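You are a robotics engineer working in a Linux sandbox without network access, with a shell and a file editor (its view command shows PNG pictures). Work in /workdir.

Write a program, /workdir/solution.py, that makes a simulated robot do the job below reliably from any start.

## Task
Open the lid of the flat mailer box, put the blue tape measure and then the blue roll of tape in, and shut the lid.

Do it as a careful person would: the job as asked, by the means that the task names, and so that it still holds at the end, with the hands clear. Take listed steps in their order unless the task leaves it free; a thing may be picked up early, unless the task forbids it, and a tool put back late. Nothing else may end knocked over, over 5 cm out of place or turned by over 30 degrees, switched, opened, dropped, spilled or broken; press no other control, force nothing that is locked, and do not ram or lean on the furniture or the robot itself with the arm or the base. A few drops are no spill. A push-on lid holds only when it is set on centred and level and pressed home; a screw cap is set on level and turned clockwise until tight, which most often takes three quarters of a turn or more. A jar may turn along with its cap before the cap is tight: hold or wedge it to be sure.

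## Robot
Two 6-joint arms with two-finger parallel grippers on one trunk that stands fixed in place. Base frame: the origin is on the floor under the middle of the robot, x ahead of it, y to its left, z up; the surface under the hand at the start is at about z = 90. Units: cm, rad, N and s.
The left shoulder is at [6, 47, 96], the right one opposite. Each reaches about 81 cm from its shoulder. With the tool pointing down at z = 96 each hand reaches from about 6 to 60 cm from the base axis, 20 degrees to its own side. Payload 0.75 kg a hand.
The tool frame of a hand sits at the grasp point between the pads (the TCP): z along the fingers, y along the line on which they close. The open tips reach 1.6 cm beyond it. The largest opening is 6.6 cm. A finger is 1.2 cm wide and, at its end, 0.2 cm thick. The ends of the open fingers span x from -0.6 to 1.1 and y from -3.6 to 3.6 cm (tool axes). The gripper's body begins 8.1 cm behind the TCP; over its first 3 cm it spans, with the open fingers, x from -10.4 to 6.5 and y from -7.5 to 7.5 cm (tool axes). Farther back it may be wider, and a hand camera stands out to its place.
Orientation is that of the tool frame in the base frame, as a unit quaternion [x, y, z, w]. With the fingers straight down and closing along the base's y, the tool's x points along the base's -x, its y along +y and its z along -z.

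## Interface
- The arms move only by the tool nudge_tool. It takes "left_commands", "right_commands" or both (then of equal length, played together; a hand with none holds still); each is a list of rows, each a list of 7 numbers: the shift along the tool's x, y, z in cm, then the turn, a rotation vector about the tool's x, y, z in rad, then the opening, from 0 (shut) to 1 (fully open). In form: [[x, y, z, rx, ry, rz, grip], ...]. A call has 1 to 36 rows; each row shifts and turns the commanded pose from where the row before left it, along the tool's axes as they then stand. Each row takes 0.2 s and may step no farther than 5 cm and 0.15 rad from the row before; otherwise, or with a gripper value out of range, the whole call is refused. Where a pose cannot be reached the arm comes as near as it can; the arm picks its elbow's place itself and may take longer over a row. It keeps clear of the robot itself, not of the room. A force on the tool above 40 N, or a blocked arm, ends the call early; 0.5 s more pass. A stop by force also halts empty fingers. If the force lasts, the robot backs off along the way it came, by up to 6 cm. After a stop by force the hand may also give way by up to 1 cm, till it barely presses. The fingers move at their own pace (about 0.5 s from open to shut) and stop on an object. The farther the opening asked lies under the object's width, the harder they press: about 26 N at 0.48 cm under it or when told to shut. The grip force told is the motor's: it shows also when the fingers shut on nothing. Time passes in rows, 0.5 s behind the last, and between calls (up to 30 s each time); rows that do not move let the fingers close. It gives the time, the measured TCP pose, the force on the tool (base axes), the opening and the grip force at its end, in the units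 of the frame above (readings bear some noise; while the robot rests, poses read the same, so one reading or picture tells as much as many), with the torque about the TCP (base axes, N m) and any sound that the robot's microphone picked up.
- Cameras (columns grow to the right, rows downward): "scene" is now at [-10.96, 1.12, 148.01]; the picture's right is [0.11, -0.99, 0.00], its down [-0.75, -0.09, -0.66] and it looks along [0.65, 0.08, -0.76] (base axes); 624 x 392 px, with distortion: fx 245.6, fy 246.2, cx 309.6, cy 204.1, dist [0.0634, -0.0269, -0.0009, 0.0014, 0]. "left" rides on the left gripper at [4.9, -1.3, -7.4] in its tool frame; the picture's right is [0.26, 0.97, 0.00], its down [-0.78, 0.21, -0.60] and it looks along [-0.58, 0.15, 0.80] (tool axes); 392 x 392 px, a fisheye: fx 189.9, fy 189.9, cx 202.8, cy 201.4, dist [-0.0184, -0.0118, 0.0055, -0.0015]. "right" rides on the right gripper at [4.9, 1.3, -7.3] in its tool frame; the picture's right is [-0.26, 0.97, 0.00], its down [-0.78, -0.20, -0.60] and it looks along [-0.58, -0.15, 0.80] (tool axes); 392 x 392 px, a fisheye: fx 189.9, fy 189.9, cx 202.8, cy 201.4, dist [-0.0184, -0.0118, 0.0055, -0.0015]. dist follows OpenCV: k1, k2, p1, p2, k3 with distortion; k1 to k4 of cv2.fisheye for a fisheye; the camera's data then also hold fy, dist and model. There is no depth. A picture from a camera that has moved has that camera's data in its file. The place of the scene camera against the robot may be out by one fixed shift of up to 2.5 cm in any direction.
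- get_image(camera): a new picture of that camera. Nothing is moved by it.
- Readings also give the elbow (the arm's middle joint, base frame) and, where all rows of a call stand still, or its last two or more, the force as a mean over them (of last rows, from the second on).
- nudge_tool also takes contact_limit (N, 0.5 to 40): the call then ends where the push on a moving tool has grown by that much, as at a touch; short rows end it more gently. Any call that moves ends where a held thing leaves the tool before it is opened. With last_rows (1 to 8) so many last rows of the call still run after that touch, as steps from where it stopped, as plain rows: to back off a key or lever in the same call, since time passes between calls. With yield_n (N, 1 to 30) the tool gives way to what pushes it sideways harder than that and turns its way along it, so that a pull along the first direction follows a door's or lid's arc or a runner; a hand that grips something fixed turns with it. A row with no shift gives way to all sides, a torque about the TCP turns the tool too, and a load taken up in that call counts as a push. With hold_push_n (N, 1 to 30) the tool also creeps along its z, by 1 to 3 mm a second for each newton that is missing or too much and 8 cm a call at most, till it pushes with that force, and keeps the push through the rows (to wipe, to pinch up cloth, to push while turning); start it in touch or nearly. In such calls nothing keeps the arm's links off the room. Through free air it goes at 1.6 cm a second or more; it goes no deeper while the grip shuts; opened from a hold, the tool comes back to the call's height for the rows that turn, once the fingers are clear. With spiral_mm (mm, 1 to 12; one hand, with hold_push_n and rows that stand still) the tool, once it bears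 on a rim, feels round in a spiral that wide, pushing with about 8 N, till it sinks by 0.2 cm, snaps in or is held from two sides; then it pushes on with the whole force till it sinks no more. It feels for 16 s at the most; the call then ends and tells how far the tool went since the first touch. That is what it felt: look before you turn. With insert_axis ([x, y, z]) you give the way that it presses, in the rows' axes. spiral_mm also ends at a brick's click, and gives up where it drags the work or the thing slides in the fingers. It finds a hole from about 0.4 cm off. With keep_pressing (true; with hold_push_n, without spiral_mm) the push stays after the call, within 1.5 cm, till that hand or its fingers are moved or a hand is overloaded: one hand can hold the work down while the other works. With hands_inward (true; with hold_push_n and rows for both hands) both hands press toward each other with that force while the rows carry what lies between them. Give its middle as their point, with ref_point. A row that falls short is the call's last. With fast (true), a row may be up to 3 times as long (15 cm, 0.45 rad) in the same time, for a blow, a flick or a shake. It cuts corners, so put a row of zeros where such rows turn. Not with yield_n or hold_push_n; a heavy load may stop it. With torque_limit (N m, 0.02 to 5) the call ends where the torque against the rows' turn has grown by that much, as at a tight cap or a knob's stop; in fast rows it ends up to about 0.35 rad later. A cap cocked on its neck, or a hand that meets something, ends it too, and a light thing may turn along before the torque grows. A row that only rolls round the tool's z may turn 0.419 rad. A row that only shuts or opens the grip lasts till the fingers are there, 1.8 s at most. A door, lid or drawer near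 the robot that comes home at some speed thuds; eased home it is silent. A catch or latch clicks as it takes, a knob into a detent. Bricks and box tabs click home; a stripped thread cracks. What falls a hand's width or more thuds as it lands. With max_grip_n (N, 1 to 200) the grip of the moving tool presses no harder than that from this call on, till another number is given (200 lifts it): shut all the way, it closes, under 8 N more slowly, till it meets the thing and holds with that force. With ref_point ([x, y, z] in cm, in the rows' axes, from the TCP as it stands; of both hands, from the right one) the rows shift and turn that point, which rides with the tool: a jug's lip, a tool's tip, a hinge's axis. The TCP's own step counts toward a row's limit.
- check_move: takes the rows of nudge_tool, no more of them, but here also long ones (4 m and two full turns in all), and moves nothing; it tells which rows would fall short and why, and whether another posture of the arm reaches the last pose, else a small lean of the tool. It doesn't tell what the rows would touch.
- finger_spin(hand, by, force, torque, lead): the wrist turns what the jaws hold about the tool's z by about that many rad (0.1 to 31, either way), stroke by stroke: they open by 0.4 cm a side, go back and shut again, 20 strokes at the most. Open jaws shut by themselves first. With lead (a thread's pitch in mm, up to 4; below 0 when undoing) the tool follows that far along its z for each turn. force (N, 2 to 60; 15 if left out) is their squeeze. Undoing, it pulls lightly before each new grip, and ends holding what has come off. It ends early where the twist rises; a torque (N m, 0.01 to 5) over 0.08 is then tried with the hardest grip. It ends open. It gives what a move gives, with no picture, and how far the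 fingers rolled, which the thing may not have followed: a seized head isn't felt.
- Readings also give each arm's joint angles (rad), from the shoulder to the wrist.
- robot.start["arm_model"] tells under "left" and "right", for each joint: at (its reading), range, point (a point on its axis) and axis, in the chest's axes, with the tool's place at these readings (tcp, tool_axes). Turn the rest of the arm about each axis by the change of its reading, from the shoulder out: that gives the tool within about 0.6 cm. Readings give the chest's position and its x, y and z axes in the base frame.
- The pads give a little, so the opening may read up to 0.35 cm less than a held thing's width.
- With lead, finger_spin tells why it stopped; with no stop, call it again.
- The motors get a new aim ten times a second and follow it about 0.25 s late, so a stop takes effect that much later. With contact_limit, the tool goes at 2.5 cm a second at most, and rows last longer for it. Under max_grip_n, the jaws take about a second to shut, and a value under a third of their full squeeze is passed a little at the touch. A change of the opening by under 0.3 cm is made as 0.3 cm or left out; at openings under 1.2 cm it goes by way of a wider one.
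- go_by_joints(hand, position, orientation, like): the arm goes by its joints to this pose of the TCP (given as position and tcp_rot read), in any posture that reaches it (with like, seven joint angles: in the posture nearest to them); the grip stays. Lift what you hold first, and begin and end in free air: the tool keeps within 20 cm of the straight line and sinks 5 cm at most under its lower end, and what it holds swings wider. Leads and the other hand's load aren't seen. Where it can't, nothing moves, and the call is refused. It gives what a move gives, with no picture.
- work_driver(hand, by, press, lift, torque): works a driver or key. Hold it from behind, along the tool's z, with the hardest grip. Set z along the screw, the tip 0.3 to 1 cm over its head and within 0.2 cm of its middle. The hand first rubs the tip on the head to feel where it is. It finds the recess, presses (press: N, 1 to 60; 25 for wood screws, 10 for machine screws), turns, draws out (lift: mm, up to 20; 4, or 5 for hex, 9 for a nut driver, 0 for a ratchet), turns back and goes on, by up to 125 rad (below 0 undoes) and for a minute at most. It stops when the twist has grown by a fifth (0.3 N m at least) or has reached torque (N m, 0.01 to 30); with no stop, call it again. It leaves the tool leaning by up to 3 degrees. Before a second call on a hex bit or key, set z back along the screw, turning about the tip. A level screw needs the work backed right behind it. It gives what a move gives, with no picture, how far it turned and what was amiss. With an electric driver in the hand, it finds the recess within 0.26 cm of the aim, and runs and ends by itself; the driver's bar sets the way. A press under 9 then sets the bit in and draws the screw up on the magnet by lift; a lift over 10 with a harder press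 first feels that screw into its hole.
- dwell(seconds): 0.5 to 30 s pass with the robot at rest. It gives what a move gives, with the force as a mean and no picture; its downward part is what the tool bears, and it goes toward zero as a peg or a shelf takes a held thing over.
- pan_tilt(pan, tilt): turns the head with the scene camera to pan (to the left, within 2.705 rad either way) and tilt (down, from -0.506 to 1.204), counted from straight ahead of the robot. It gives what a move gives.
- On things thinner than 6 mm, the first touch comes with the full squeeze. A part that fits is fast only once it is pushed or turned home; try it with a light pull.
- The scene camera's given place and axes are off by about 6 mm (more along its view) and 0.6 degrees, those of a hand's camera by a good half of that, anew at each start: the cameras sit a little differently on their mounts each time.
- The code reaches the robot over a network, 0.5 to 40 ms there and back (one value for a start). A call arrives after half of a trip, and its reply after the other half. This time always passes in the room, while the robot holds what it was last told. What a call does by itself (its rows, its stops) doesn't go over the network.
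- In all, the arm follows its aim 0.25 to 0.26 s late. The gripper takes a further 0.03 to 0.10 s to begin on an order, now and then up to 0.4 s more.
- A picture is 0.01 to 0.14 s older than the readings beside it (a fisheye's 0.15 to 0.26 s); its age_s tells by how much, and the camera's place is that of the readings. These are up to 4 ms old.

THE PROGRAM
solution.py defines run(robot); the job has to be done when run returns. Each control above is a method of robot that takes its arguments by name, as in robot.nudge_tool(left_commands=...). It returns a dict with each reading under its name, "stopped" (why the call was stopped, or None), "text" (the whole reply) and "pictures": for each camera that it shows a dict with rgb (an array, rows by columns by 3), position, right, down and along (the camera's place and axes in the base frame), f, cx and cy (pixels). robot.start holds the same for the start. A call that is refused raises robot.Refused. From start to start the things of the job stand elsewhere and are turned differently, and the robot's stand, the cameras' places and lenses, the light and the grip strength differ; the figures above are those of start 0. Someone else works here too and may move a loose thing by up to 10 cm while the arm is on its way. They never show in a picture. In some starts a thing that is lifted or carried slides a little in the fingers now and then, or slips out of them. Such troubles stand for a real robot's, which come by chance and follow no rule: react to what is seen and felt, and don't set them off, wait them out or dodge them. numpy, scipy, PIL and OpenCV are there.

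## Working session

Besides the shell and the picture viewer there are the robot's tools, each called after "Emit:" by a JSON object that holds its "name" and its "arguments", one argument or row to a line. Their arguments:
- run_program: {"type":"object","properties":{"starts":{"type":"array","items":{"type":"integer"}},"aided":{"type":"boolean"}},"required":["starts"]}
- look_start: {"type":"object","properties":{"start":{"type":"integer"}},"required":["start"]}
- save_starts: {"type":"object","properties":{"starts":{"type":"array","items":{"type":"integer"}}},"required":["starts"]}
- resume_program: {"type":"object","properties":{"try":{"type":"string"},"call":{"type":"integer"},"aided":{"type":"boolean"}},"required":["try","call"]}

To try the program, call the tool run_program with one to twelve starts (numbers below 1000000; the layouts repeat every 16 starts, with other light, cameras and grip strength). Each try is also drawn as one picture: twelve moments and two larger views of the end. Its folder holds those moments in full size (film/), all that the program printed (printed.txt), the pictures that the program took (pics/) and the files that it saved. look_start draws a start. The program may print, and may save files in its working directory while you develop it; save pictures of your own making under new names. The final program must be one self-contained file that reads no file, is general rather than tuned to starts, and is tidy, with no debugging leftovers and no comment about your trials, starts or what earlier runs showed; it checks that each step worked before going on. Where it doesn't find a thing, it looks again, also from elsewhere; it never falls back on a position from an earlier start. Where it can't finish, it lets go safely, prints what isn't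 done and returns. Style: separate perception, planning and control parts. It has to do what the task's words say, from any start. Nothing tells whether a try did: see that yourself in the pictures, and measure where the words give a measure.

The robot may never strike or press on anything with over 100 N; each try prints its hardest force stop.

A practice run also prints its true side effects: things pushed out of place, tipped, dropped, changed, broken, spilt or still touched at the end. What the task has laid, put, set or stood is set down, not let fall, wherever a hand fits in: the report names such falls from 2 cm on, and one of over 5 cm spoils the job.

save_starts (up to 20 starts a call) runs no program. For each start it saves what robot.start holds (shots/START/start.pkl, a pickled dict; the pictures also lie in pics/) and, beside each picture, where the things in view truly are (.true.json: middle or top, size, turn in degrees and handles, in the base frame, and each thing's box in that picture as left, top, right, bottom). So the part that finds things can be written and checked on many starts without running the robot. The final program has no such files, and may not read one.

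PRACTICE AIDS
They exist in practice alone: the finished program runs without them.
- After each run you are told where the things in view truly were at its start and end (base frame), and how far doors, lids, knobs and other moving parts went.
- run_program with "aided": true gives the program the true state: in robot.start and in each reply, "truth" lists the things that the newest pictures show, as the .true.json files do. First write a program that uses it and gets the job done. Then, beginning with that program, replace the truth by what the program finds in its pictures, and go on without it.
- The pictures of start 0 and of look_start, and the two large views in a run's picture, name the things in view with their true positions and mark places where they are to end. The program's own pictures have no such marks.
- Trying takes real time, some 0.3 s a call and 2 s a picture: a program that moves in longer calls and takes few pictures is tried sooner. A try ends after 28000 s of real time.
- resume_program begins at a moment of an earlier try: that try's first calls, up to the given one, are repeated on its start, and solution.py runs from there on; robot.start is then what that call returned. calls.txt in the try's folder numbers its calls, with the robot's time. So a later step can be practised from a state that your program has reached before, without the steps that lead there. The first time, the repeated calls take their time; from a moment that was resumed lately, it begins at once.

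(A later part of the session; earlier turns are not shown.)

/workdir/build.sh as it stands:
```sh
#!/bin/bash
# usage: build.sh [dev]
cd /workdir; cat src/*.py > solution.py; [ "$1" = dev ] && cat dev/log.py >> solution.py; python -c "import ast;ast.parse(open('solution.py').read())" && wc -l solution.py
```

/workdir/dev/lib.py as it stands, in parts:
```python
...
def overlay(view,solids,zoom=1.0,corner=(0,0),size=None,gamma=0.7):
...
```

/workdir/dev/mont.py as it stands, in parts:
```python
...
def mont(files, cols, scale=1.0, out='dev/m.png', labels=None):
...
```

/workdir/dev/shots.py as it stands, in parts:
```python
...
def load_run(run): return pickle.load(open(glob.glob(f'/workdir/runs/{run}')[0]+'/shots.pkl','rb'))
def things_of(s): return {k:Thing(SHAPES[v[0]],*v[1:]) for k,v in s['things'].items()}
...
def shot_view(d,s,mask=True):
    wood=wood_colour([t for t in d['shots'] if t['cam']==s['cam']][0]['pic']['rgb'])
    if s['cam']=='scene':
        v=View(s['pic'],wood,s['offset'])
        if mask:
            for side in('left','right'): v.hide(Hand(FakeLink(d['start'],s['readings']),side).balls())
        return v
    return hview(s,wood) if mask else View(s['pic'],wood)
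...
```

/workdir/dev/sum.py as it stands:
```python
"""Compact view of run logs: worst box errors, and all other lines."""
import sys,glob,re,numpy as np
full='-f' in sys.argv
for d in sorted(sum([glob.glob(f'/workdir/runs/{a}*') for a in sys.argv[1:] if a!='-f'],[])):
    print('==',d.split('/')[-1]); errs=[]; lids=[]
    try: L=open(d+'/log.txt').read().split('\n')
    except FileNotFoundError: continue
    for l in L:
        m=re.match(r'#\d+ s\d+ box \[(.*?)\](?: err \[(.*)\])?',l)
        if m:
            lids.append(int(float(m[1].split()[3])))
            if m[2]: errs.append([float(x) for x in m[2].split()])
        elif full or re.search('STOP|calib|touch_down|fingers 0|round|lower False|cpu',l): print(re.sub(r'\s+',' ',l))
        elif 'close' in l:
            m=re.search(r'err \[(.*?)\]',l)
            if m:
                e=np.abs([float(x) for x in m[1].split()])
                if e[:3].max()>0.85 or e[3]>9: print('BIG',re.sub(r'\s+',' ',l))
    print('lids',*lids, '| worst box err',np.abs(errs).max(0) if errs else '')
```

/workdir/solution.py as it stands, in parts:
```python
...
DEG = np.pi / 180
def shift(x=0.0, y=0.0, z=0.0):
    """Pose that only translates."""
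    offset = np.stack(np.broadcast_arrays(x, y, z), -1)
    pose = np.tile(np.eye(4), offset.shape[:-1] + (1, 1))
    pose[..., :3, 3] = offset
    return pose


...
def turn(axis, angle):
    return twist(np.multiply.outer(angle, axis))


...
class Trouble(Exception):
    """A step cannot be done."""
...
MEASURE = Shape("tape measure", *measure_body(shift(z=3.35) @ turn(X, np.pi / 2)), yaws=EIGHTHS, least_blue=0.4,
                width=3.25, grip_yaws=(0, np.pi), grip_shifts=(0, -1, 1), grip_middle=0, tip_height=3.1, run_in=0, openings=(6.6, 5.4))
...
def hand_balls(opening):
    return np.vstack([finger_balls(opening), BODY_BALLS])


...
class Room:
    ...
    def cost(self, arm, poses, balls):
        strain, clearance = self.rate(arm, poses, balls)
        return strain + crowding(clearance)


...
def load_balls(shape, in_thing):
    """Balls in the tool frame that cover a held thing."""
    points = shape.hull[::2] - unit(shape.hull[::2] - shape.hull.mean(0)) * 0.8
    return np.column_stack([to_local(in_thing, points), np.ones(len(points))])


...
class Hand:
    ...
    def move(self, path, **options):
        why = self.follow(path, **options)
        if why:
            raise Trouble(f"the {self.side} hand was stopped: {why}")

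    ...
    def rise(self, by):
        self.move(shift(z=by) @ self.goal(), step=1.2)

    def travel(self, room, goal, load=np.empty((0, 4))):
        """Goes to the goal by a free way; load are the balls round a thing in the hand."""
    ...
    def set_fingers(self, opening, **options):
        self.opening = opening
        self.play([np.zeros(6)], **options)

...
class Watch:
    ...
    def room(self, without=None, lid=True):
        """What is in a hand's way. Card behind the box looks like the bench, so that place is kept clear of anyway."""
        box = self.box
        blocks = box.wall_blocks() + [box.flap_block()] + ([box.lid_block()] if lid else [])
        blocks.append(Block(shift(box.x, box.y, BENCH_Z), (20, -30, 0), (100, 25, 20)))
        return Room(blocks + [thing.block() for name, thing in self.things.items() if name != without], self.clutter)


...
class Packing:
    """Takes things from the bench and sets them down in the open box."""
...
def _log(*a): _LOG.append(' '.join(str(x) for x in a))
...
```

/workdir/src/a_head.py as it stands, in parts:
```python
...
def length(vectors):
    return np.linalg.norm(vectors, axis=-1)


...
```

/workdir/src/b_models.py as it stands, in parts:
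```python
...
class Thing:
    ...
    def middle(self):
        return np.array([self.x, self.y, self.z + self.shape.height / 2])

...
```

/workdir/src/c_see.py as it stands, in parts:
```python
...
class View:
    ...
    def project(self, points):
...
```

```bash
cd /workdir/dev; python sum.py -f 015_ | cut -c1-260
```

```text
== 015_start12
#2 s1 survey tapeL [ 31.4 15.4 90. -139. ] err [ 0.1 0.3 0. -9. ] roll [42.5 15.7 90. 0. ] err [0.2 0.3 0. 0. ]
#3 s1 fingers 6.6 6.6 at [ 28. 17.1 105.6] lean 35
#7 s3 survey tapeL [ 31.3 15.5 90. -49.4] err [-0. 0.4 0. 80.6] roll [42.4 15.6 90. 0. ] err [0.1 0.2 0. 0. ]
#10 s4 close tapeL [ 31.4 15.8 89.6 -128.7] err [ 0.1 0.7 -0.4 1.3] hand [ 26.7 20.3 101.3]
#13 s5 close tapeL [ 30.6 14.9 90.2 -132.8] err [-0.7 -0.2 0.2 -2.8] hand [ 34.4 20.7 101. ]
#17 s6 close tapeL [ 30.9 15.2 90.3 -133. ] err [-0.4 0.1 0.3 -3. ] hand [33.4 18.6 96.8]
#21 s6 lower True [ 0.4 -0.1 0.5] [ 2.9 -1.4 7.3]
#22 s7 before {'name': 'tape measure', 'centre': [31.3, 15.1, 91.6], 'size': [7.2, 3.2, 6.7], 'yaw': -130.0, 'tilt': 90, 'foot_top_z': [90.0, 93.2]}
#27 s7 fingers 0 6.1 at [32.5 17.5 92.8] lean 20
#28 s8 after {'name': 'tape measure', 'centre': [30.9, 15.0, 91.6], 'size': [7.2, 3.2, 6.7], 'yaw': -132.0, 'tilt': 90, 'foot_top_z': [90.0, 93.2]} [ 0.1 0. -0.1]
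 #31 STOP stopped in row 21 (left hand): the held thing left the tool; the commanded pose is now the measured one 
#32 s9 fingers 6.6 6.55 at [ 34.5 29.4 101.9] lean 11
#36 s11 survey roll [42.4 15.6 90. 0. ] err [0.1 0.2 0. 0. ] tape [ 31.6 23.4 90. -45. ] err [0.1 0.4 0.9 9. ]
#39 s12 close tape [ 31. 23.5 90. -49.3] err [-0.5 0.5 0.9 4.7] hand [ 30.6 24.2 104.4]
#43 s13 close tape [ 31.1 23.6 90.2 -49.8] err [-0.4 0.6 1.1 4.2] hand [30.8 23.6 99.9]
#47 s13 lower True [ 0.3 -0.2 0.6] [ 1.6 -2.2 8.2]
#48 s14 before {'name': 'tape measure', 'centre': [31.5, 23.0, 93.4], 'size': [7.2, 3.2, 6.7], 'yaw': 126.0, 'tilt': 103, 'foot_top_z': [89.1, 97.7]}
#51 s14 fingers 0 3.17 at [31.2 23.6 95.1] lean 21
#52 s15 after {'name': 'tape measure', 'centre': [31.3, 22.7, 93.4], 'size': [7.2, 3.2, 6.7], 'yaw': 127.0, 'tilt': 103, 'foot_top_z': [89.1, 97.7]} [ 0.1 -0.1 -0.1]
#59 s16 touch_down [ 0. -0.2 0.5] aim [ 0. -0. -0.5] [ 9.4 -12.9 17.7]
#60 s16 fingers 5.25 5.28 at [31.1 -3.7 95.5] lean 20
#63 s17 close tape [ 30.9 -3.9 90.3 -94. ] err [0.1 1. 0.8 2. ] hand [ 31. -3.6 104.9]
cpu 68

lids 150 150 150 150 | worst box err [0.4 0.2 0.3 0. ]
```

```bash
cd /workdir; cat > dev/mishap.py <<'EOF'

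# ---------------- deliberate mishaps (practice only) ----------------
import os
_MODE = int(os.getcwd().split('start')[-1]) // 16
_done = set()
_sd = Packing.set_down
def set_down(self, shape, grip, place):
    hand = self.hand
    if shape.name not in _done:
        _done.add(shape.name)
        if _MODE % 2 == 0 and shape is MEASURE:
            hand.rise(2.5); foot = hand.goal() @ np.linalg.inv(grip.in_thing)
            ways = [foot @ shift(z=1.5) @ turn(X, s * np.linspace(0, 42, 7) * DEG) @ shift(z=-1.5) @ grip.in_thing for s in (-1, 1)]
            hand.move(min(ways, key=lambda w: self.watch.room(without=shape.name).cost(hand.arm, w, hand_balls(6.6)).max()))
            hand.set_fingers(6.6); hand.rise(8); _log('MISHAP tipped'); raise Trouble('tipped on purpose')
        if _MODE % 2 == 1:
            goal = place @ grip.in_thing; hand.rise(2.5)
            hand.travel(self.watch.room(without=shape.name), shift(z=8) @ goal, load_balls(shape, grip.in_thing))
            hand.set_fingers(6.6); _log('MISHAP dropped'); raise Trouble('dropped on purpose')
    return _sd(self, shape, grip, place)
Packing.set_down = set_down
EOF
./build.sh dev; cat dev/mishap.py >> solution.py
```

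```text
1601 solution.py
```

Emit:
{"name": "run_program", "arguments": {
  "starts": [36,37,46,48,61],
  "aided": true
}}

```text
start 36: the program ran to its end; ended at 256 s after 120 calls; force stops 0; side effects: none; picture: runs/016_start36/film.png
truly, at the start (base frame, cm): white-lined mailer box lid middle [39.0, -13.3, 99.0], turned to -0.0 degrees (shut 0.0, open 150.0); tape measure middle [29.8, 31.4, 93.3], turned -51.0 degrees; white-lined mailer box middle [39.0, -13.3, 94.4], turned -90.0 degrees; insulating tape roll middle [37.4, 18.8, 90.9], turned 80.0 degrees; cable reel fourth socket flap middle [56.8, 59.4, 106.4], turned to 0.0 degrees (shut 0.0, open 95.0); white-lined mailer box end flap middle [50.6, -36.5, 94.6], turned to 43.0 degrees (shut 0.0, open 120.0); cable reel first socket flap middle [60.4, 55.3, 109.6], turned to 0.0 degrees (shut 0.0, open 95.0); staple gun lever middle [54.8, 30.6, 103.2], turned to -0.0 degrees (shut 0.0, open 22.0); cable reel third socket flap middle [58.8, 57.0, 100.9], turned to -0.0 degrees (shut 0.0, open 95.0); cable reel second socket flap middle [62.5, 53.0, 104.1], turned to -0.0 degrees (shut 0.0, open 95.0); staple gun middle [54.5, 28.6, 96.1], turned -99.0 degrees; tape gun middle [42.6, -74.9, 93.3], turned -86.0 degrees; tape gun tape roll middle [49.8, -68.8, 92.8], turned to 0.1 degrees (shut 0.0, open 360.0); order box long front flap middle [60.4, -25.0, 104.6], turned to 108.0 degrees (shut 0.0, open 190.0); cable reel drum middle [65.4, 61.3, 105.2], turned to 0.0 degrees (shut 0.0, open 360.0); tape gun middle [63.8, -53.6, 93.3], turned -112.0 degrees
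truly, at the end (base frame, cm): white-lined mailer box lid middle [39.3, -13.3, 99.0], turned to -0.0 degrees (shut 0.0, open 150.0); tape measure middle [31.5, 1.3, 93.7], turned -101.0 degrees; white-lined mailer box middle [39.3, -13.3, 94.4], turned -89.0 degrees; insulating tape roll middle [42.1, -3.6, 91.3], turned 69.0 degrees; cable reel fourth socket flap middle [56.8, 59.4, 106.4], turned to 0.0 degrees (shut 0.0, open 95.0); white-lined mailer box end flap middle [51.2, -36.4, 94.6], turned to 43.0 degrees (shut 0.0, open 120.0); cable reel first socket flap middle [60.4, 55.3, 109.6], turned to 0.0 degrees (shut 0.0, open 95.0); staple gun lever middle [54.8, 30.6, 103.2], turned to -0.0 degrees (shut 0.0, open 22.0); cable reel third socket flap middle [58.8, 57.0, 100.9], turned to -0.0 degrees (shut 0.0, open 95.0); cable reel second socket flap middle [62.5, 53.0, 104.1], turned to -0.0 degrees (shut 0.0, open 95.0); staple gun middle [54.5, 28.6, 96.1], turned -99.0 degrees; tape gun middle [42.6, -74.9, 93.3], turned -86.0 degrees; tape gun tape roll middle [49.8, -68.8, 92.8], turned to 0.1 degrees (shut 0.0, open 360.0); order box long front flap middle [60.4, -25.0, 104.6], turned to 108.0 degrees (shut 0.0, open 190.0); cable reel drum middle [65.4, 61.3, 105.2], turned to 0.0 degrees (shut 0.0, open 360.0); tape gun middle [63.8, -53.6, 93.3], turned -112.0 degrees
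truly, parts that move: white-lined mailer box lid turns from 0 (shut) to 150 (open) degrees: -0 at the start, -0 to 100.4 on the way, -0 at the end; cable reel fourth socket flap turns from 0 (shut) to 95 (open) degrees: 0 at the start, 0 to 0 on the way, 0 at the end; white-lined mailer box end flap turns from 0 (shut) to 120 (open) degrees: 43 at the start, 43 to 43 on the way, 43 at the end; cable reel first socket flap turns from 0 (shut) to 95 (open) degrees: 0 at the start, 0 to 0 on the way, 0 at the end; staple gun lever turns from 0 (shut) to 22 (open) degrees: -0 at the start, -0 to -0 on the way, -0 at the end; cable reel third socket flap turns from 0 (shut) to 95 (open) degrees: -0 at the start, -0 to -0 on the way, -0 at the end; cable reel second socket flap turns from 0 (shut) to 95 (open) degrees: -0 at the start, -0 to -0 on the way, -0 at the end; tape gun tape roll turns from 0 (shut) to 360 (open) degrees: 0.1 at the start, 0.1 to 0.1 on the way, 0.1 at the end
Trying the tape measure again: tipped on purpose.
Done: both things are in the box, and its lid is shut.

start 37: the program ran to its end; ended at 367 s after 165 calls; force stops 0; side effects: none; picture: runs/016_start37/film.png
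truly, at the start (base frame, cm): white-lined mailer box lid middle [43.7, -9.6, 99.0], turned to -0.0 degrees (shut 0.0, open 150.0); tape measure middle [42.6, 19.8, 93.3], turned 93.0 degrees; white-lined mailer box middle [43.7, -9.6, 94.4], turned 97.0 degrees; insulating tape roll middle [50.4, 23.1, 90.9], turned -23.0 degrees; staple gun lever middle [59.8, 35.6, 103.2], turned to -0.0 degrees (shut 0.0, open 22.0); tape gun middle [47.6, -69.9, 93.3], turned -86.0 degrees; cable reel fourth socket flap middle [61.8, 64.4, 106.4], turned to 0.0 degrees (shut 0.0, open 95.0); tape gun tape roll middle [54.8, -63.8, 92.8], turned to 0.1 degrees (shut 0.0, open 360.0); staple gun middle [59.5, 33.6, 96.1], turned -99.0 degrees; cable reel first socket flap middle [65.4, 60.3, 109.6], turned to 0.0 degrees (shut 0.0, open 95.0); cable reel third socket flap middle [63.8, 62.0, 100.9], turned to -0.0 degrees (shut 0.0, open 95.0); cable reel second socket flap middle [67.5, 58.0, 104.1], turned to -0.0 degrees (shut 0.0, open 95.0); white-lined mailer box end flap middle [29.3, 12.1, 94.6], turned to 43.0 degrees (shut 0.0, open 120.0); tape gun pressure roller middle [52.0, -75.3, 93.6], turned to -0.0 degrees (shut 0.0, open 360.0); staple gun magazine slider middle [57.9, 23.4, 91.6], slid to 0.0 (shut 0.0, open 9.0); tape gun middle [68.8, -48.6, 93.3], turned -112.0 degrees
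truly, at the end (base frame, cm): white-lined mailer box lid middle [43.2, -9.8, 99.0], turned to -0.0 degrees (shut 0.0, open 150.0); tape measure middle [47.3, -0.4, 92.0], turned 139.0 degrees; white-lined mailer box middle [43.2, -9.8, 94.4], turned 98.0 degrees; insulating tape roll middle [36.2, -1.8, 91.3], turned -91.0 degrees; staple gun lever middle [59.8, 35.6, 103.2], turned to -0.0 degrees (shut 0.0, open 22.0); marker cap middle [47.8, -86.0, 91.0], turned -84.0 degrees; sachet middle [47.8, -94.5, 90.8]; cable reel fourth socket flap middle [61.8, 64.4, 106.4], turned to 0.0 degrees (shut 0.0, open 95.0); staple gun middle [59.5, 33.6, 96.1], turned -99.0 degrees; cable reel first socket flap middle [65.4, 60.3, 109.6], turned to 0.0 degrees (shut 0.0, open 95.0); tape gun middle [47.6, -69.9, 93.3], turned -86.0 degrees; sachet middle [41.4, -111.4, 90.8]; cable reel third socket flap middle [63.8, 62.0, 100.9], turned to -0.0 degrees (shut 0.0, open 95.0); tape gun pressure roller middle [52.0, -75.3, 93.6], turned to -0.0 degrees (shut 0.0, open 360.0); cable reel second socket flap middle [67.5, 58.0, 104.1], turned to -0.0 degrees (shut 0.0, open 95.0); white-lined mailer box end flap middle [28.3, 11.5, 94.6], turned to 43.0 degrees (shut 0.0, open 120.0)
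truly, parts that move: white-lined mailer box lid turns from 0 (shut) to 150 (open) degrees: -0 at the start, -0 to 150 on the way, -0 at the end; staple gun lever turns from 0 (shut) to 22 (open) degrees: -0 at the start, -0 to -0 on the way, -0 at the end; cable reel fourth socket flap turns from 0 (shut) to 95 (open) degrees: 0 at the start, 0 to 0 on the way, 0 at the end; tape gun tape roll turns from 0 (shut) to 360 (open) degrees: 0.1 at the start, 0.1 to 0.1 on the way, 0.1 at the end; cable reel first socket flap turns from 0 (shut) to 95 (open) degrees: 0 at the start, 0 to 0 on the way, 0 at the end; cable reel third socket flap turns from 0 (shut) to 95 (open) degrees: -0 at the start, -0 to -0 on the way, -0 at the end; cable reel second socket flap turns from 0 (shut) to 95 (open) degrees: -0 at the start, -0 to -0 on the way, -0 at the end; white-lined mailer box end flap turns from 0 (shut) to 120 (open) degrees: 43 at the start, 43 to 43 on the way, 43 at the end
Trying the tape measure again: tipped on purpose.
Trying the tape measure again: the fingers closed to 0.0 cm.
Done: both things are in the box, and its lid is shut.

start 46: the program ran to its end; ended at 307 s after 130 calls; force stops 0; side effects: none; picture: runs/016_start46/film.png
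truly, at the start (base frame, cm): white-lined mailer box lid middle [40.4, -26.0, 99.0], turned to -0.0 degrees (shut 0.0, open 150.0); tape measure middle [28.7, 27.4, 93.3], turned 39.0 degrees; white-lined mailer box middle [40.4, -26.0, 94.4], turned 87.0 degrees; insulating tape roll middle [38.9, 6.2, 90.9], turned -142.0 degrees; cable reel fourth socket flap middle [56.8, 49.4, 106.4], turned to 0.0 degrees (shut 0.0, open 95.0); cable reel first socket flap middle [60.4, 45.3, 109.6], turned to 0.0 degrees (shut 0.0, open 95.0); cable reel third socket flap middle [58.8, 47.0, 100.9], turned to -0.0 degrees (shut 0.0, open 95.0); order box long front flap middle [60.4, -35.0, 104.6], turned to 108.0 degrees (shut 0.0, open 190.0); cable reel second socket flap middle [62.5, 43.0, 104.1], turned to -0.0 degrees (shut 0.0, open 95.0); cable reel drum middle [65.4, 51.3, 105.2], turned to 0.0 degrees (shut 0.0, open 360.0); staple gun lever middle [54.8, 20.6, 103.2], turned to -0.0 degrees (shut 0.0, open 22.0); cable reel middle [65.8, 51.7, 105.8], turned -48.0 degrees; order box short right flap middle [70.0, -47.7, 104.2], turned to 102.0 degrees (shut 0.0, open 190.0); staple gun middle [54.5, 18.6, 96.1], turned -99.0 degrees; tape gun middle [63.8, -63.6, 93.3], turned -112.0 degrees; tape gun tape roll middle [49.8, -78.8, 92.8], turned to 0.1 degrees (shut 0.0, open 360.0)
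truly, at the end (base frame, cm): white-lined mailer box lid middle [40.1, -26.0, 99.0], turned to -0.0 degrees (shut 0.0, open 150.0); tape measure middle [33.4, -13.5, 93.7], turned -99.0 degrees; white-lined mailer box middle [40.1, -26.0, 94.4], turned 87.0 degrees; insulating tape roll middle [43.3, -11.3, 91.3], turned -128.0 degrees; cable reel fourth socket flap middle [56.8, 49.4, 106.4], turned to 0.0 degrees (shut 0.0, open 95.0); tape gun middle [42.6, -84.9, 93.3], turned -86.0 degrees; cable reel first socket flap middle [60.4, 45.3, 109.6], turned to 0.0 degrees (shut 0.0, open 95.0); cable reel third socket flap middle [58.8, 47.0, 100.9], turned to -0.0 degrees (shut 0.0, open 95.0); tape gun pressure roller middle [47.0, -90.3, 93.6], turned to -0.0 degrees (shut 0.0, open 360.0); cable reel second socket flap middle [62.5, 43.0, 104.1], turned to -0.0 degrees (shut 0.0, open 95.0); cable reel drum middle [65.4, 51.3, 105.2], turned to 0.0 degrees (shut 0.0, open 360.0); tape gun tape roll middle [49.8, -78.8, 92.8], turned to 0.1 degrees (shut 0.0, open 360.0); sachet middle [42.8, -109.5, 90.8]; staple gun lever middle [54.8, 20.6, 103.2], turned to -0.0 degrees (shut 0.0, open 22.0); cable reel middle [65.8, 51.7, 105.8], turned -48.0 degrees; staple gun middle [54.5, 18.6, 96.1], turned -99.0 degrees
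truly, parts that move: white-lined mailer box lid turns from 0 (shut) to 150 (open) degrees: -0 at the start, -0 to 150 on the way, -0 at the end; cable reel fourth socket flap turns from 0 (shut) to 95 (open) degrees: 0 at the start, 0 to 0 on the way, 0 at the end; cable reel first socket flap turns from 0 (shut) to 95 (open) degrees: 0 at the start, 0 to 0 on the way, 0 at the end; cable reel third socket flap turns from 0 (shut) to 95 (open) degrees: -0 at the start, -0 to -0 on the way, -0 at the end; order box long front flap turns from 0 (shut) to 190 (open) degrees: 108 at the start, 108 to 108 on the way, 108 at the end; cable reel second socket flap turns from 0 (shut) to 95 (open) degrees: -0 at the start, -0 to -0 on the way, -0 at the end; cable reel drum turns from 0 (shut) to 360 (open) degrees: 0 at the start, 0 to 0 on the way, 0 at the end; staple gun lever turns from 0 (shut) to 22 (open) degrees: -0 at the start, -0 to -0 on the way, -0 at the end
Trying the tape measure again: tipped on purpose.
Done: both things are in the box, and its lid is shut.

start 48: the program ran to its end; ended at 309 s after 151 calls; force stops 0; side effects: tape measure was dropped, not set down; drawer insulating was dropped, not set down; tape measure was let fall 6 cm into its place; insulating tape roll was let fall 7 cm into its place; picture: runs/016_start48/film.png
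truly, at the start (base frame, cm): white-lined mailer box lid middle [40.6, -5.4, 99.0], turned to -0.0 degrees (shut 0.0, open 150.0); tape measure middle [39.1, 37.8, 93.3], turned -23.0 degrees; white-lined mailer box middle [40.6, -5.4, 94.4], turned -92.0 degrees; insulating tape roll middle [34.7, 22.1, 90.9], turned -128.0 degrees; staple gun lever middle [59.8, 35.6, 103.2], turned to -0.0 degrees (shut 0.0, open 22.0); white-lined mailer box end flap middle [51.5, -29.0, 94.6], turned to 43.0 degrees (shut 0.0, open 120.0); tape gun middle [47.6, -69.9, 93.3], turned -86.0 degrees; cable reel fourth socket flap middle [61.8, 64.4, 106.4], turned to 0.0 degrees (shut 0.0, open 95.0); tape gun tape roll middle [54.8, -63.8, 92.8], turned to 0.1 degrees (shut 0.0, open 360.0); staple gun middle [59.5, 33.6, 96.1], turned -99.0 degrees; cable reel first socket flap middle [65.4, 60.3, 109.6], turned to 0.0 degrees (shut 0.0, open 95.0); cable reel third socket flap middle [63.8, 62.0, 100.9], turned to -0.0 degrees (shut 0.0, open 95.0); cable reel second socket flap middle [67.5, 58.0, 104.1], turned to -0.0 degrees (shut 0.0, open 95.0); tape gun pressure roller middle [52.0, -75.3, 93.6], turned to -0.0 degrees (shut 0.0, open 360.0); staple gun magazine slider middle [57.9, 23.4, 91.6], slid to 0.0 (shut 0.0, open 9.0); tape gun middle [68.8, -48.6, 93.3], turned -112.0 degrees
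truly, at the end (base frame, cm): white-lined mailer box lid middle [40.5, -5.4, 99.0], turned to -0.0 degrees (shut 0.0, open 150.0); tape measure middle [47.3, 3.3, 93.7], turned -38.0 degrees; white-lined mailer box middle [40.5, -5.4, 94.4], turned -92.0 degrees; insulating tape roll middle [35.9, 5.8, 91.3], turned -116.0 degrees; staple gun lever middle [59.8, 35.6, 103.2], turned to -0.0 degrees (shut 0.0, open 22.0); white-lined mailer box end flap middle [51.3, -29.1, 94.6], turned to 43.0 degrees (shut 0.0, open 120.0); tape gun middle [47.6, -69.9, 93.3], turned -86.0 degrees; cable reel fourth socket flap middle [61.8, 64.4, 106.4], turned to 0.0 degrees (shut 0.0, open 95.0); tape gun tape roll middle [54.8, -63.8, 92.8], turned to 0.1 degrees (shut 0.0, open 360.0); staple gun middle [59.5, 33.6, 96.1], turned -99.0 degrees; cable reel first socket flap middle [65.4, 60.3, 109.6], turned to 0.0 degrees (shut 0.0, open 95.0); cable reel third socket flap middle [63.8, 62.0, 100.9], turned to -0.0 degrees (shut 0.0, open 95.0); cable reel second socket flap middle [67.5, 58.0, 104.1], turned to -0.0 degrees (shut 0.0, open 95.0); tape gun pressure roller middle [52.0, -75.3, 93.6], turned to -0.0 degrees (shut 0.0, open 360.0); staple gun magazine slider middle [57.9, 23.4, 91.6], slid to 0.0 (shut 0.0, open 9.0); tape gun middle [68.8, -48.6, 93.3], turned -112.0 degrees
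truly, parts that move: white-lined mailer box lid turns from 0 (shut) to 150 (open) degrees: -0 at the start, -0 to 101.1 on the way, -0 at the end; staple gun lever turns from 0 (shut) to 22 (open) degrees: -0 at the start, -0 to -0 on the way, -0 at the end; white-lined mailer box end flap turns from 0 (shut) to 120 (open) degrees: 43 at the start, 43 to 43 on the way, 43 at the end; cable reel fourth socket flap turns from 0 (shut) to 95 (open) degrees: 0 at the start, 0 to 0 on the way, 0 at the end; tape gun tape roll turns from 0 (shut) to 360 (open) degrees: 0.1 at the start, 0.1 to 0.1 on the way, 0.1 at the end; cable reel first socket flap turns from 0 (shut) to 95 (open) degrees: 0 at the start, 0 to 0 on the way, 0 at the end; cable reel third socket flap turns from 0 (shut) to 95 (open) degrees: -0 at the start, -0 to -0 on the way, -0 at the end; cable reel second socket flap turns from 0 (shut) to 95 (open) degrees: -0 at the start, -0 to -0 on the way, -0 at the end
Trying the tape measure again: dropped on purpose.
Trying the roll of tape again: dropped on purpose.
Done: both things are in the box, and its lid is shut.

start 61: the program ran to its end; ended at 357 s after 160 calls; force stops 0; side effects: tape measure was dropped, not set down; drawer insulating was dropped, not set down; tape measure was let fall 6 cm into its place; insulating tape roll was let fall 6 cm into its place; picture: runs/016_start61/film.png
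truly, at the start (base frame, cm): white-lined mailer box lid middle [37.5, -19.1, 99.0], turned to -0.0 degrees (shut 0.0, open 150.0); tape measure middle [34.9, 27.7, 93.3], turned -54.0 degrees; white-lined mailer box middle [37.5, -19.1, 94.4], turned 84.0 degrees; insulating tape roll middle [46.2, 11.1, 90.9], turned 102.0 degrees; cable reel fourth socket flap middle [56.8, 54.4, 106.4], turned to 0.0 degrees (shut 0.0, open 95.0); cable reel first socket flap middle [60.4, 50.3, 109.6], turned to 0.0 degrees (shut 0.0, open 95.0); cable reel third socket flap middle [58.8, 52.0, 100.9], turned to -0.0 degrees (shut 0.0, open 95.0); cable reel second socket flap middle [62.5, 48.0, 104.1], turned to -0.0 degrees (shut 0.0, open 95.0); staple gun lever middle [54.8, 25.6, 103.2], turned to -0.0 degrees (shut 0.0, open 22.0); order box long front flap middle [60.4, -30.0, 104.6], turned to 108.0 degrees (shut 0.0, open 190.0); cable reel drum middle [65.4, 56.3, 105.2], turned to 0.0 degrees (shut 0.0, open 360.0); staple gun middle [54.5, 23.6, 96.1], turned -99.0 degrees; tape gun tape roll middle [49.8, -73.8, 92.8], turned to 0.1 degrees (shut 0.0, open 360.0); tape gun middle [42.6, -79.9, 93.3], turned -86.0 degrees; tape gun middle [63.8, -58.6, 93.3], turned -112.0 degrees; order box short right flap middle [70.0, -42.7, 104.2], turned to 102.0 degrees (shut 0.0, open 190.0)
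truly, at the end (base frame, cm): white-lined mailer box lid middle [37.5, -19.2, 99.0], turned to -0.0 degrees (shut 0.0, open 150.0); tape measure middle [30.8, -8.8, 93.7], turned -78.0 degrees; white-lined mailer box middle [37.5, -19.2, 94.4], turned 84.0 degrees; insulating tape roll middle [40.8, -6.7, 91.3], turned 52.0 degrees; cable reel fourth socket flap middle [56.8, 54.4, 106.4], turned to 0.0 degrees (shut 0.0, open 95.0); tape gun middle [42.6, -79.9, 93.3], turned -86.0 degrees; cable reel first socket flap middle [60.4, 50.3, 109.6], turned to 0.0 degrees (shut 0.0, open 95.0); cable reel third socket flap middle [58.8, 52.0, 100.9], turned to -0.0 degrees (shut 0.0, open 95.0); tape gun pressure roller middle [47.0, -85.3, 93.6], turned to -0.0 degrees (shut 0.0, open 360.0); cable reel second socket flap middle [62.5, 48.0, 104.1], turned to -0.0 degrees (shut 0.0, open 95.0); staple gun lever middle [54.8, 25.6, 103.2], turned to -0.0 degrees (shut 0.0, open 22.0); sachet middle [42.8, -104.5, 90.8]; tape gun tape roll middle [49.8, -73.8, 92.8], turned to 0.1 degrees (shut 0.0, open 360.0); cable reel drum middle [65.4, 56.3, 105.2], turned to 0.0 degrees (shut 0.0, open 360.0); staple gun middle [54.5, 23.6, 96.1], turned -99.0 degrees; cable reel middle [65.8, 56.7, 105.8], turned -48.0 degrees
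truly, parts that move: white-lined mailer box lid turns from 0 (shut) to 150 (open) degrees: -0 at the start, -0 to 150 on the way, -0 at the end; cable reel fourth socket flap turns from 0 (shut) to 95 (open) degrees: 0 at the start, 0 to 0 on the way, 0 at the end; cable reel first socket flap turns from 0 (shut) to 95 (open) degrees: 0 at the start, 0 to 0 on the way, 0 at the end; cable reel third socket flap turns from 0 (shut) to 95 (open) degrees: -0 at the start, -0 to -0 on the way, -0 at the end; cable reel second socket flap turns from 0 (shut) to 95 (open) degrees: -0 at the start, -0 to -0 on the way, -0 at the end; staple gun lever turns from 0 (shut) to 22 (open) degrees: -0 at the start, -0 to -0 on the way, -0 at the end; order box long front flap turns from 0 (shut) to 190 (open) degrees: 108 at the start, 108 to 108 on the way, 108 at the end; cable reel drum turns from 0 (shut) to 360 (open) degrees: 0 at the start, 0 to 0 on the way, 0 at the end
Trying the tape measure again: dropped on purpose.
Trying the roll of tape again: dropped on purpose.
Done: both things are in the box, and its lid is shut.
```

```bash
cd /workdir/dev; python sum.py -f 016_start48 016_start37 | grep -v "forked\|lower True" | cut -c1-170; python sum.py -f 016_start36 016_start46 | grep -A2 MISHAP | cut -c1-170
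```

```text
== 016_start37
#2 s0 find_box [43.8 -9. 7.8 0. ] err [0.1 0.6 0.8 0. ] offset [ 0. 0. -0.4]
#3 s1 survey tape [ 43.1 20.6 90. -90.5] err [ 0.5 0.8 0. -3.5]
#5 s2 calibrate True [ 43.8 -10. 7.8 0. ] err [ 0.1 -0.4 0.8 0. ] offset [-0. -1. -0.4]
#8 s4 survey tape [ 43. 19.5 90. -90.2] err [ 0.4 -0.3 0. -3.2] roll [50.5 22.8 90. 0. ] err [ 0.1 -0.3 0. 0. ]
#31 s14 survey tape [43.1 19.5 90. 89.7] err [ 0.5 -0.3 0. -3.3] roll [50.5 22.8 90. 0. ] err [ 0.1 -0.3 0. 0. ]
#34 s15 close tape [42.4 19.2 90.4 97.1] err [-0.2 -0.6 0.4 4.1] hand [ 43.4 20.8 104.2]
#40 s16 close tape [42.3 19.2 90.3 94.7] err [-0.3 -0.6 0.3 1.7] hand [ 42.4 19.3 100.3]
#48 s16 fingers 0 3.18 at [42.3 19.4 95.3] lean 20
#52 s17 fingers 6.6 6.58 at [40. 19.3 95.6] lean 44
MISHAP tipped
#54 s17 fingers 6.6 6.57 at [ 39.8 19.2 103.1] lean 44
#58 s19 survey tapeL [ 39.1 19.7 90. 108.3] err [-0. -0.4 0. 11.3] roll [50.5 22.8 90. 0. ] err [ 0.1 -0.3 0. 0. ]
#61 s20 close tapeL [ 39.2 19.2 89.8 104.5] err [ 0.1 -0.9 -0.2 7.5] hand [ 37.8 25.2 101.8]
#65 s21 close tapeL [ 39.1 19.4 89.9 107.1] err [ 0. -0.7 -0.1 10.1] hand [38.6 23.7 96.2]
#76 s21 fingers 0 0.0 at [38.7 22.2 92.1] lean 20
#77 s21 fingers 6.6 6.6 at [38.7 22.2 92.1] lean 20
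#81 s23 survey tapeL [ 38.2 16.9 90. 110.8] err [ 0. -0.6 0. 1.8] roll [50.5 22.8 90. 0. ] err [ 0.1 -0.3 0. 0. ]
#84 s24 close tapeL [ 38.3 16.6 89.9 116. ] err [ 0.1 -0.9 -0.1 7. ] hand [ 36.5 23.1 101.5]
#88 s25 close tapeL [ 38.3 16.5 89.9 115.6] err [ 0.1 -1. -0.1 6.6] hand [36.7 21. 96.4]
#97 s25 fingers 0 6.38 at [37.5 19.4 92.3] lean 28
#104 s26 touch_down [ 0.2 -0. -0.3] aim [-0. 0. -0.5] [ 9.2 -12.1 11. ]
#105 s26 fingers 6.6 6.58 at [45.2 1.1 92.5] lean 28
#108 s27 close tapeL [ 47.4 -1.4 90.5 143.8] err [ 0.1 -1. 0.1 4.8] hand [45.1 1.2 99.8]
#112 s29 survey roll [50.5 22.8 90. 0. ] err [ 0.1 -0.3 0. 0. ]
#115 s30 close roll [50.6 22.5 90.1 0. ] err [ 0.2 -0.6 0.1 0. ] hand [ 47.6 24.7 100.3]
#119 s31 close roll [50.4 22.5 90.1 0. ] err [-0. -0.6 0.1 0. ] hand [48.7 23.6 95.2]
#129 s31 fingers 0 5.12 at [50.1 22.6 92.3] lean 20
#137 s32 touch_down [ 0.3 -0.1 -0.3] aim [ 0. 0. -1.2] [ 9.3 -13.8 16.6]
#138 s32 fingers 6.6 6.6 at [36. -2.2 92.5] lean 21
#141 s33 close roll [ 35.7 -2.2 90.5 -63.9] err [-0.5 -0.4 0.1 0. ] hand [ 35.8 -2. 100.5]
#142 s33 fingers 6.6 6.6 at [ 35.8 -2. 100.6] lean 19
cpu 111

lids 0 0 0 21 50 86 128 150 150 149 150 149 150 150 150 150 150 150 128 97 56 23 0 0 | worst box err [0.5 0.8 1.8 2.3]
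== 016_start48
#2 s0 find_box [ 41.4 -5.4 178.4 0. ] err [0.8 0. 0.4 0. ] offset [0. 0. 0.1]
#3 s1 survey tape [ 40. 38.5 90. -20.2] err [0.9 0.7 0. 2.8] roll [35.6 22.5 90. 0. ] err [0.9 0.4 0. 0. ]
#5 s2 calibrate True [ 40.3 -5.7 178.4 0. ] err [-0.3 -0.3 0.4 0. ] offset [-1.1 -0.4 0.1]
#8 s4 survey tape [ 39. 38.1 90. -23.7] err [-0.1 0.3 0. -0.7] roll [34.5 22.1 90. 0. ] err [-0.2 0. 0. 0. ]
#24 s13 survey tape [ 39. 38.1 90. -20.2] err [-0.1 0.3 0. 2.8] roll [34.5 22.2 90. 0. ] err [-0.2 0.1 0. 0. ]
#27 s14 close tape [ 39.2 37.5 90.5 -22.3] err [ 0.1 -0.3 0.5 0.7] hand [ 37.4 38.8 104.3]
#31 s15 close tape [ 38.7 37.7 90.7 -21.2] err [-0.4 -0.1 0.7 1.8] hand [ 39. 37.6 100.2]
#40 s15 fingers 0 3.17 at [38.5 37.8 95.6] lean 28
#44 s16 fingers 6.6 6.58 at [ 46.4 3.6 102.7] lean 27
MISHAP dropped
#45 s16 fingers 6.6 6.58 at [ 46.4 3.6 102.7] lean 27
#50 s18 survey roll [34.5 22.2 90. 0. ] err [-0.2 0.1 0. 0. ] tape [ 47.4 3.8 90. -38.3] err [ 0.2 -0.2 -0.4 -1.3]
#54 s19 close tape [ 47. 3. 90.5 -35.9] err [-0.2 -1. 0.1 1.1] hand [ 46. 4.9 104.4]
#57 s20 close tape [ 46.2 3.6 91.1 -36.2] err [-1. -0.4 0.7 0.8] hand [ 46.8 3.3 100.2]
 #62 STOP stopped in row 3 (left hand): the force on the tool changed by as much as was asked; the commanded pose now lies on the row's line, as far along as the tool got
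#68 s20 fingers 0 3.17 at [46. 3.8 96.5] lean 28
#74 s21 touch_down [-0.1 -0.2 1. ] aim [ 0. -0. 0.2] [ 12. -14.3 9.8]
#75 s21 fingers 5.25 5.28 at [46.2 3.4 96.3] lean 29
#78 s22 close tape [ 47.1 2.3 90.4 -36.7] err [-0.2 -1. 0. 1.3] hand [ 46.1 3.6 105.3]
#82 s24 survey roll [34.5 22.2 90. 0. ] err [-0.2 0.1 0. 0. ]
#85 s25 close roll [34.7 21.7 90.4 0. ] err [-0. -0.4 0.4 0. ] hand [ 33.7 25.1 100.6]
#89 s26 close roll [34.5 21.8 90.3 0. ] err [-0.2 -0.3 0.3 0. ] hand [34.1 23.7 95.5]
#95 s26 fingers 0 5.09 at [34.5 21.6 92.5] lean 12
#100 s27 fingers 6.6 6.6 at [ 37.1 4.7 101.5] lean 12
MISHAP dropped
#101 s27 fingers 6.6 6.6 at [ 37.1 4.7 101.5] lean 12
#106 s29 survey roll [37.5 5.2 90. 0. ] err [ 0.2 -0.3 -0.4 0. ]
#110 s30 close roll [36.9 4.7 90.8 0. ] err [-0.4 -0.8 0.4 0. ] hand [ 35.6 6.2 100.6]
#114 s31 close roll [36.8 4.9 90.8 0. ] err [-0.5 -0.6 0.4 0. ] hand [35.1 5.5 95.9]
#125 s31 fingers 0 5.14 at [37. 4.8 92.6] lean 2
#133 s32 touch_down [ 0.1 -0.4 0. ] aim [ 0. -0. -1.2] [ 0.9 -2.5 9.3]
#134 s32 fingers 6.6 6.6 at [35.6 5.2 92.5] lean 2
#137 s33 close roll [ 35.4 5.1 90.8 -19.6] err [-0.5 -0.7 0.4 0. ] hand [ 35.3 5.6 100.2]
#138 s33 fingers 6.6 6.6 at [ 35.3 5.6 100.2] lean 0
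cpu 88

lids 0 0 0 22 50 76 102 102 102 103 103 104 103 103 103 103 89 46 21 0 0 | worst box err [0.5 0.5 0.8 3. ]
MISHAP tipped
#43 s16 fingers 6.6 6.6 at [ 31.5 32.6 103.7] lean 43
#47 s18 survey tape [ 27.5 30.2 90. -48. ] err [-1. -0.1 0. 1. ] roll [36.6 18.6 90. 0. ] err [-0.8 -0.2 0. 0. ]
--
MISHAP tipped
#50 s17 fingers 6.6 6.6 at [ 30.5 25.4 103.5] lean 59
#54 s19 survey roll [38.7 6. 90. 0. ] err [-0.2 -0.2 0. 0. ] tape [27. 28.6 90. 43. ] err [-0.4 -0.3 0. 1. ]
```

```bash
cd /workdir; cat > solution.py <<'EOF'
import numpy as np
from scipy.spatial.transform import Rotation
def run(robot):
    r=robot.dwell(seconds=0.5); R=Rotation.from_quat(r['left_tcp_rot']).as_matrix(); up=R.T@[0,0,1.0]
    print(r['left_position'],r['left_width'])
    print(robot.nudge_tool(left_commands=[[*up,0,0,0,0]]*11)['left_position'])
    print(robot.nudge_tool(left_commands=[[*(-0.5*up),0,0,0,0]]*23)['left_position'])
    robot.nudge_tool(left_commands=[[0,0,0,0,0,0,0.8]])
    robot.nudge_tool(left_commands=[[*up,0,0,0,0.8]]*11)
EOF
```

```text
(no output)
```

Emit:
{"name": "resume_program", "arguments": {
  "try": "016_start48",
  "call": 68,
  "aided": true
}}

```text
start 48: the program ran to its end; ended at 172 s after 5 calls; force stops 0; side effects: tape measure was dropped, not set down; tape measure was let fall 6 cm into its place; picture: runs/017_start48/film.png
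truly, at the start (base frame, cm): white-lined mailer box lid middle [40.6, -5.4, 99.0], turned to -0.0 degrees (shut 0.0, open 150.0); tape measure middle [39.1, 37.8, 93.3], turned -23.0 degrees; white-lined mailer box middle [40.6, -5.4, 94.4], turned -92.0 degrees; insulating tape roll middle [34.7, 22.1, 90.9], turned -128.0 degrees; staple gun lever middle [59.8, 35.6, 103.2], turned to -0.0 degrees (shut 0.0, open 22.0); white-lined mailer box end flap middle [51.5, -29.0, 94.6], turned to 43.0 degrees (shut 0.0, open 120.0); tape gun middle [47.6, -69.9, 93.3], turned -86.0 degrees; cable reel fourth socket flap middle [61.8, 64.4, 106.4], turned to 0.0 degrees (shut 0.0, open 95.0); tape gun tape roll middle [54.8, -63.8, 92.8], turned to 0.1 degrees (shut 0.0, open 360.0); staple gun middle [59.5, 33.6, 96.1], turned -99.0 degrees; cable reel first socket flap middle [65.4, 60.3, 109.6], turned to 0.0 degrees (shut 0.0, open 95.0); cable reel third socket flap middle [63.8, 62.0, 100.9], turned to -0.0 degrees (shut 0.0, open 95.0); cable reel second socket flap middle [67.5, 58.0, 104.1], turned to -0.0 degrees (shut 0.0, open 95.0); tape gun pressure roller middle [52.0, -75.3, 93.6], turned to -0.0 degrees (shut 0.0, open 360.0); staple gun magazine slider middle [57.9, 23.4, 91.6], slid to 0.0 (shut 0.0, open 9.0); tape gun middle [68.8, -48.6, 93.3], turned -112.0 degrees
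truly, at the end (base frame, cm): white-lined mailer box lid middle [57.8, -6.0, 113.2], turned to 101.0 degrees (shut 0.0, open 150.0); tape measure middle [47.1, 3.7, 93.7], turned -36.0 degrees; white-lined mailer box middle [40.5, -5.4, 94.4], turned -92.0 degrees; insulating tape roll middle [34.7, 22.1, 90.9], turned -128.0 degrees; order box long front flap middle [65.4, -20.0, 104.6], turned to 108.0 degrees (shut 0.0, open 190.0); order box short right flap middle [75.0, -32.7, 104.2], turned to 102.0 degrees (shut 0.0, open 190.0); staple gun magazine slider middle [57.9, 23.4, 91.6], slid to 0.0 (shut 0.0, open 9.0); white-lined mailer box end flap middle [51.3, -29.1, 94.6], turned to 43.0 degrees (shut 0.0, open 120.0); order box short left flap middle [75.0, -7.3, 104.2], turned to 102.0 degrees (shut 0.0, open 190.0); order box long back flap middle [84.6, -20.0, 104.6], turned to 108.0 degrees (shut 0.0, open 190.0); order box middle [75.0, -20.0, 95.3], turned -90.0 degrees; staple gun lever middle [59.8, 35.6, 103.2], turned to -0.0 degrees (shut 0.0, open 22.0); staple gun middle [59.5, 33.6, 96.1], turned -99.0 degrees; tape gun middle [68.8, -48.6, 93.3], turned -112.0 degrees; tape gun tape roll middle [77.9, -46.3, 92.8], turned to 0.1 degrees (shut 0.0, open 360.0); box of cable clips middle [83.0, 4.0, 92.5], turned -84.0 degrees
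truly, parts that move: white-lined mailer box lid turns from 0 (shut) to 150 (open) degrees: -0 at the start, -0 to 101 on the way, 101 at the end; staple gun lever turns from 0 (shut) to 22 (open) degrees: -0 at the start, -0 to -0 on the way, -0 at the end; white-lined mailer box end flap turns from 0 (shut) to 120 (open) degrees: 43 at the start, 43 to 43 on the way, 43 at the end; cable reel fourth socket flap turns from 0 (shut) to 95 (open) degrees: 0 at the start, 0 to 0 on the way, 0 at the end; tape gun tape roll turns from 0 (shut) to 360 (open) degrees: 0.1 at the start, 0.1 to 0.1 on the way, 0.1 at the end; cable reel first socket flap turns from 0 (shut) to 95 (open) degrees: 0 at the start, 0 to 0 on the way, 0 at the end; cable reel third socket flap turns from 0 (shut) to 95 (open) degrees: -0 at the start, -0 to -0 on the way, -0 at the end; cable reel second socket flap turns from 0 (shut) to 95 (open) degrees: -0 at the start, -0 to -0 on the way, -0 at the end
[46.05, 3.76, 96.54] 3.17
[45.79, 4.06, 108.92]
[46.19, 3.6, 97.12]
```

```bash
cd /workdir/dev; cat > t_zoom.py <<'EOF'
from shots import *
ims=[];lab=[]
for a in sys.argv[1:]:
    run,i=a.split(':'); d=load_run(run); s=d['shots'][int(i)]; v=shot_view(d,s)
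    th=things_of(d['shots'][int(i)+1]); t=min(th.values(),key=lambda t:length(t.middle()-v.eye)); c=v.project(t.middle())
    ims.append(overlay(v,[t],2.5,c-80,(400,400))); lab.append(a)
mont(ims,3,1.0,'/workdir/dev/m0.png',lab)
EOF
python t_zoom.py 016_start37:20 016_start37:21 016_start37:24 016_start37:25 015_start12:5 015_start12:6
```

```text
(no output)
```

View /workdir/dev/m0.png

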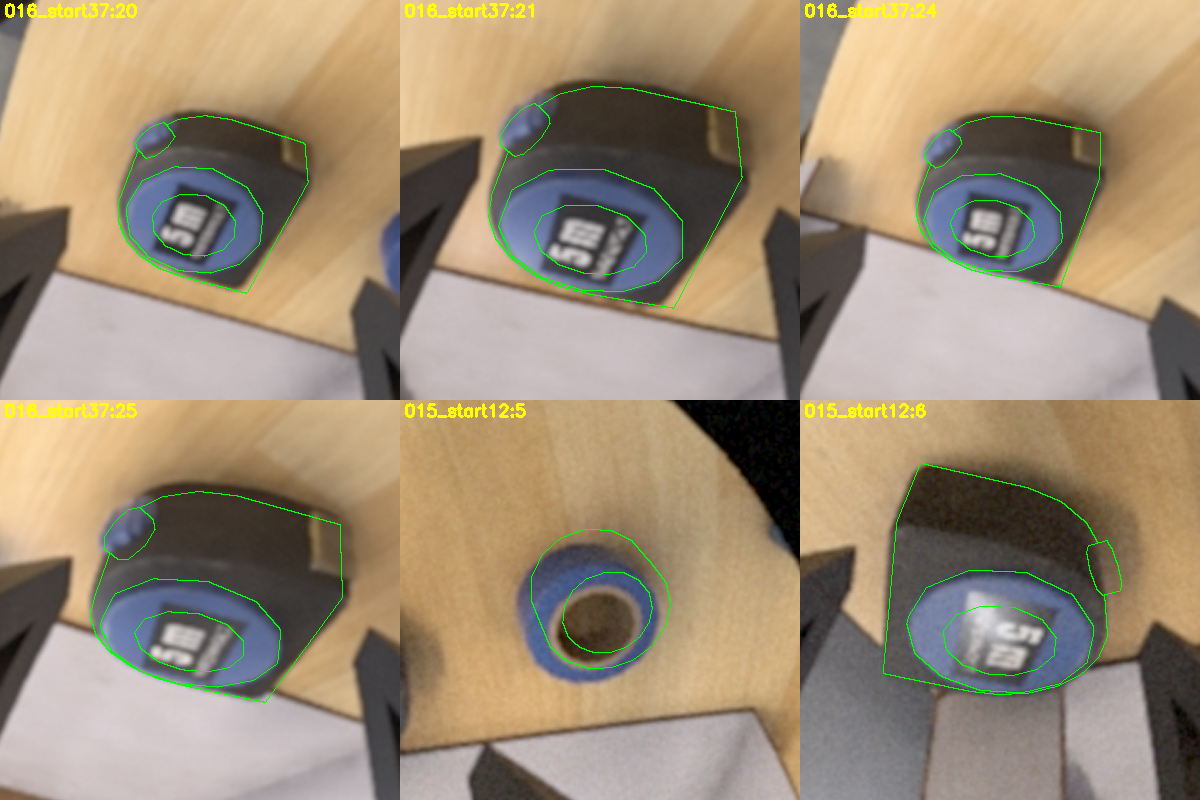

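```bash
cd /workdir; ./build.sh dev
```

```text
1601 solution.py
```

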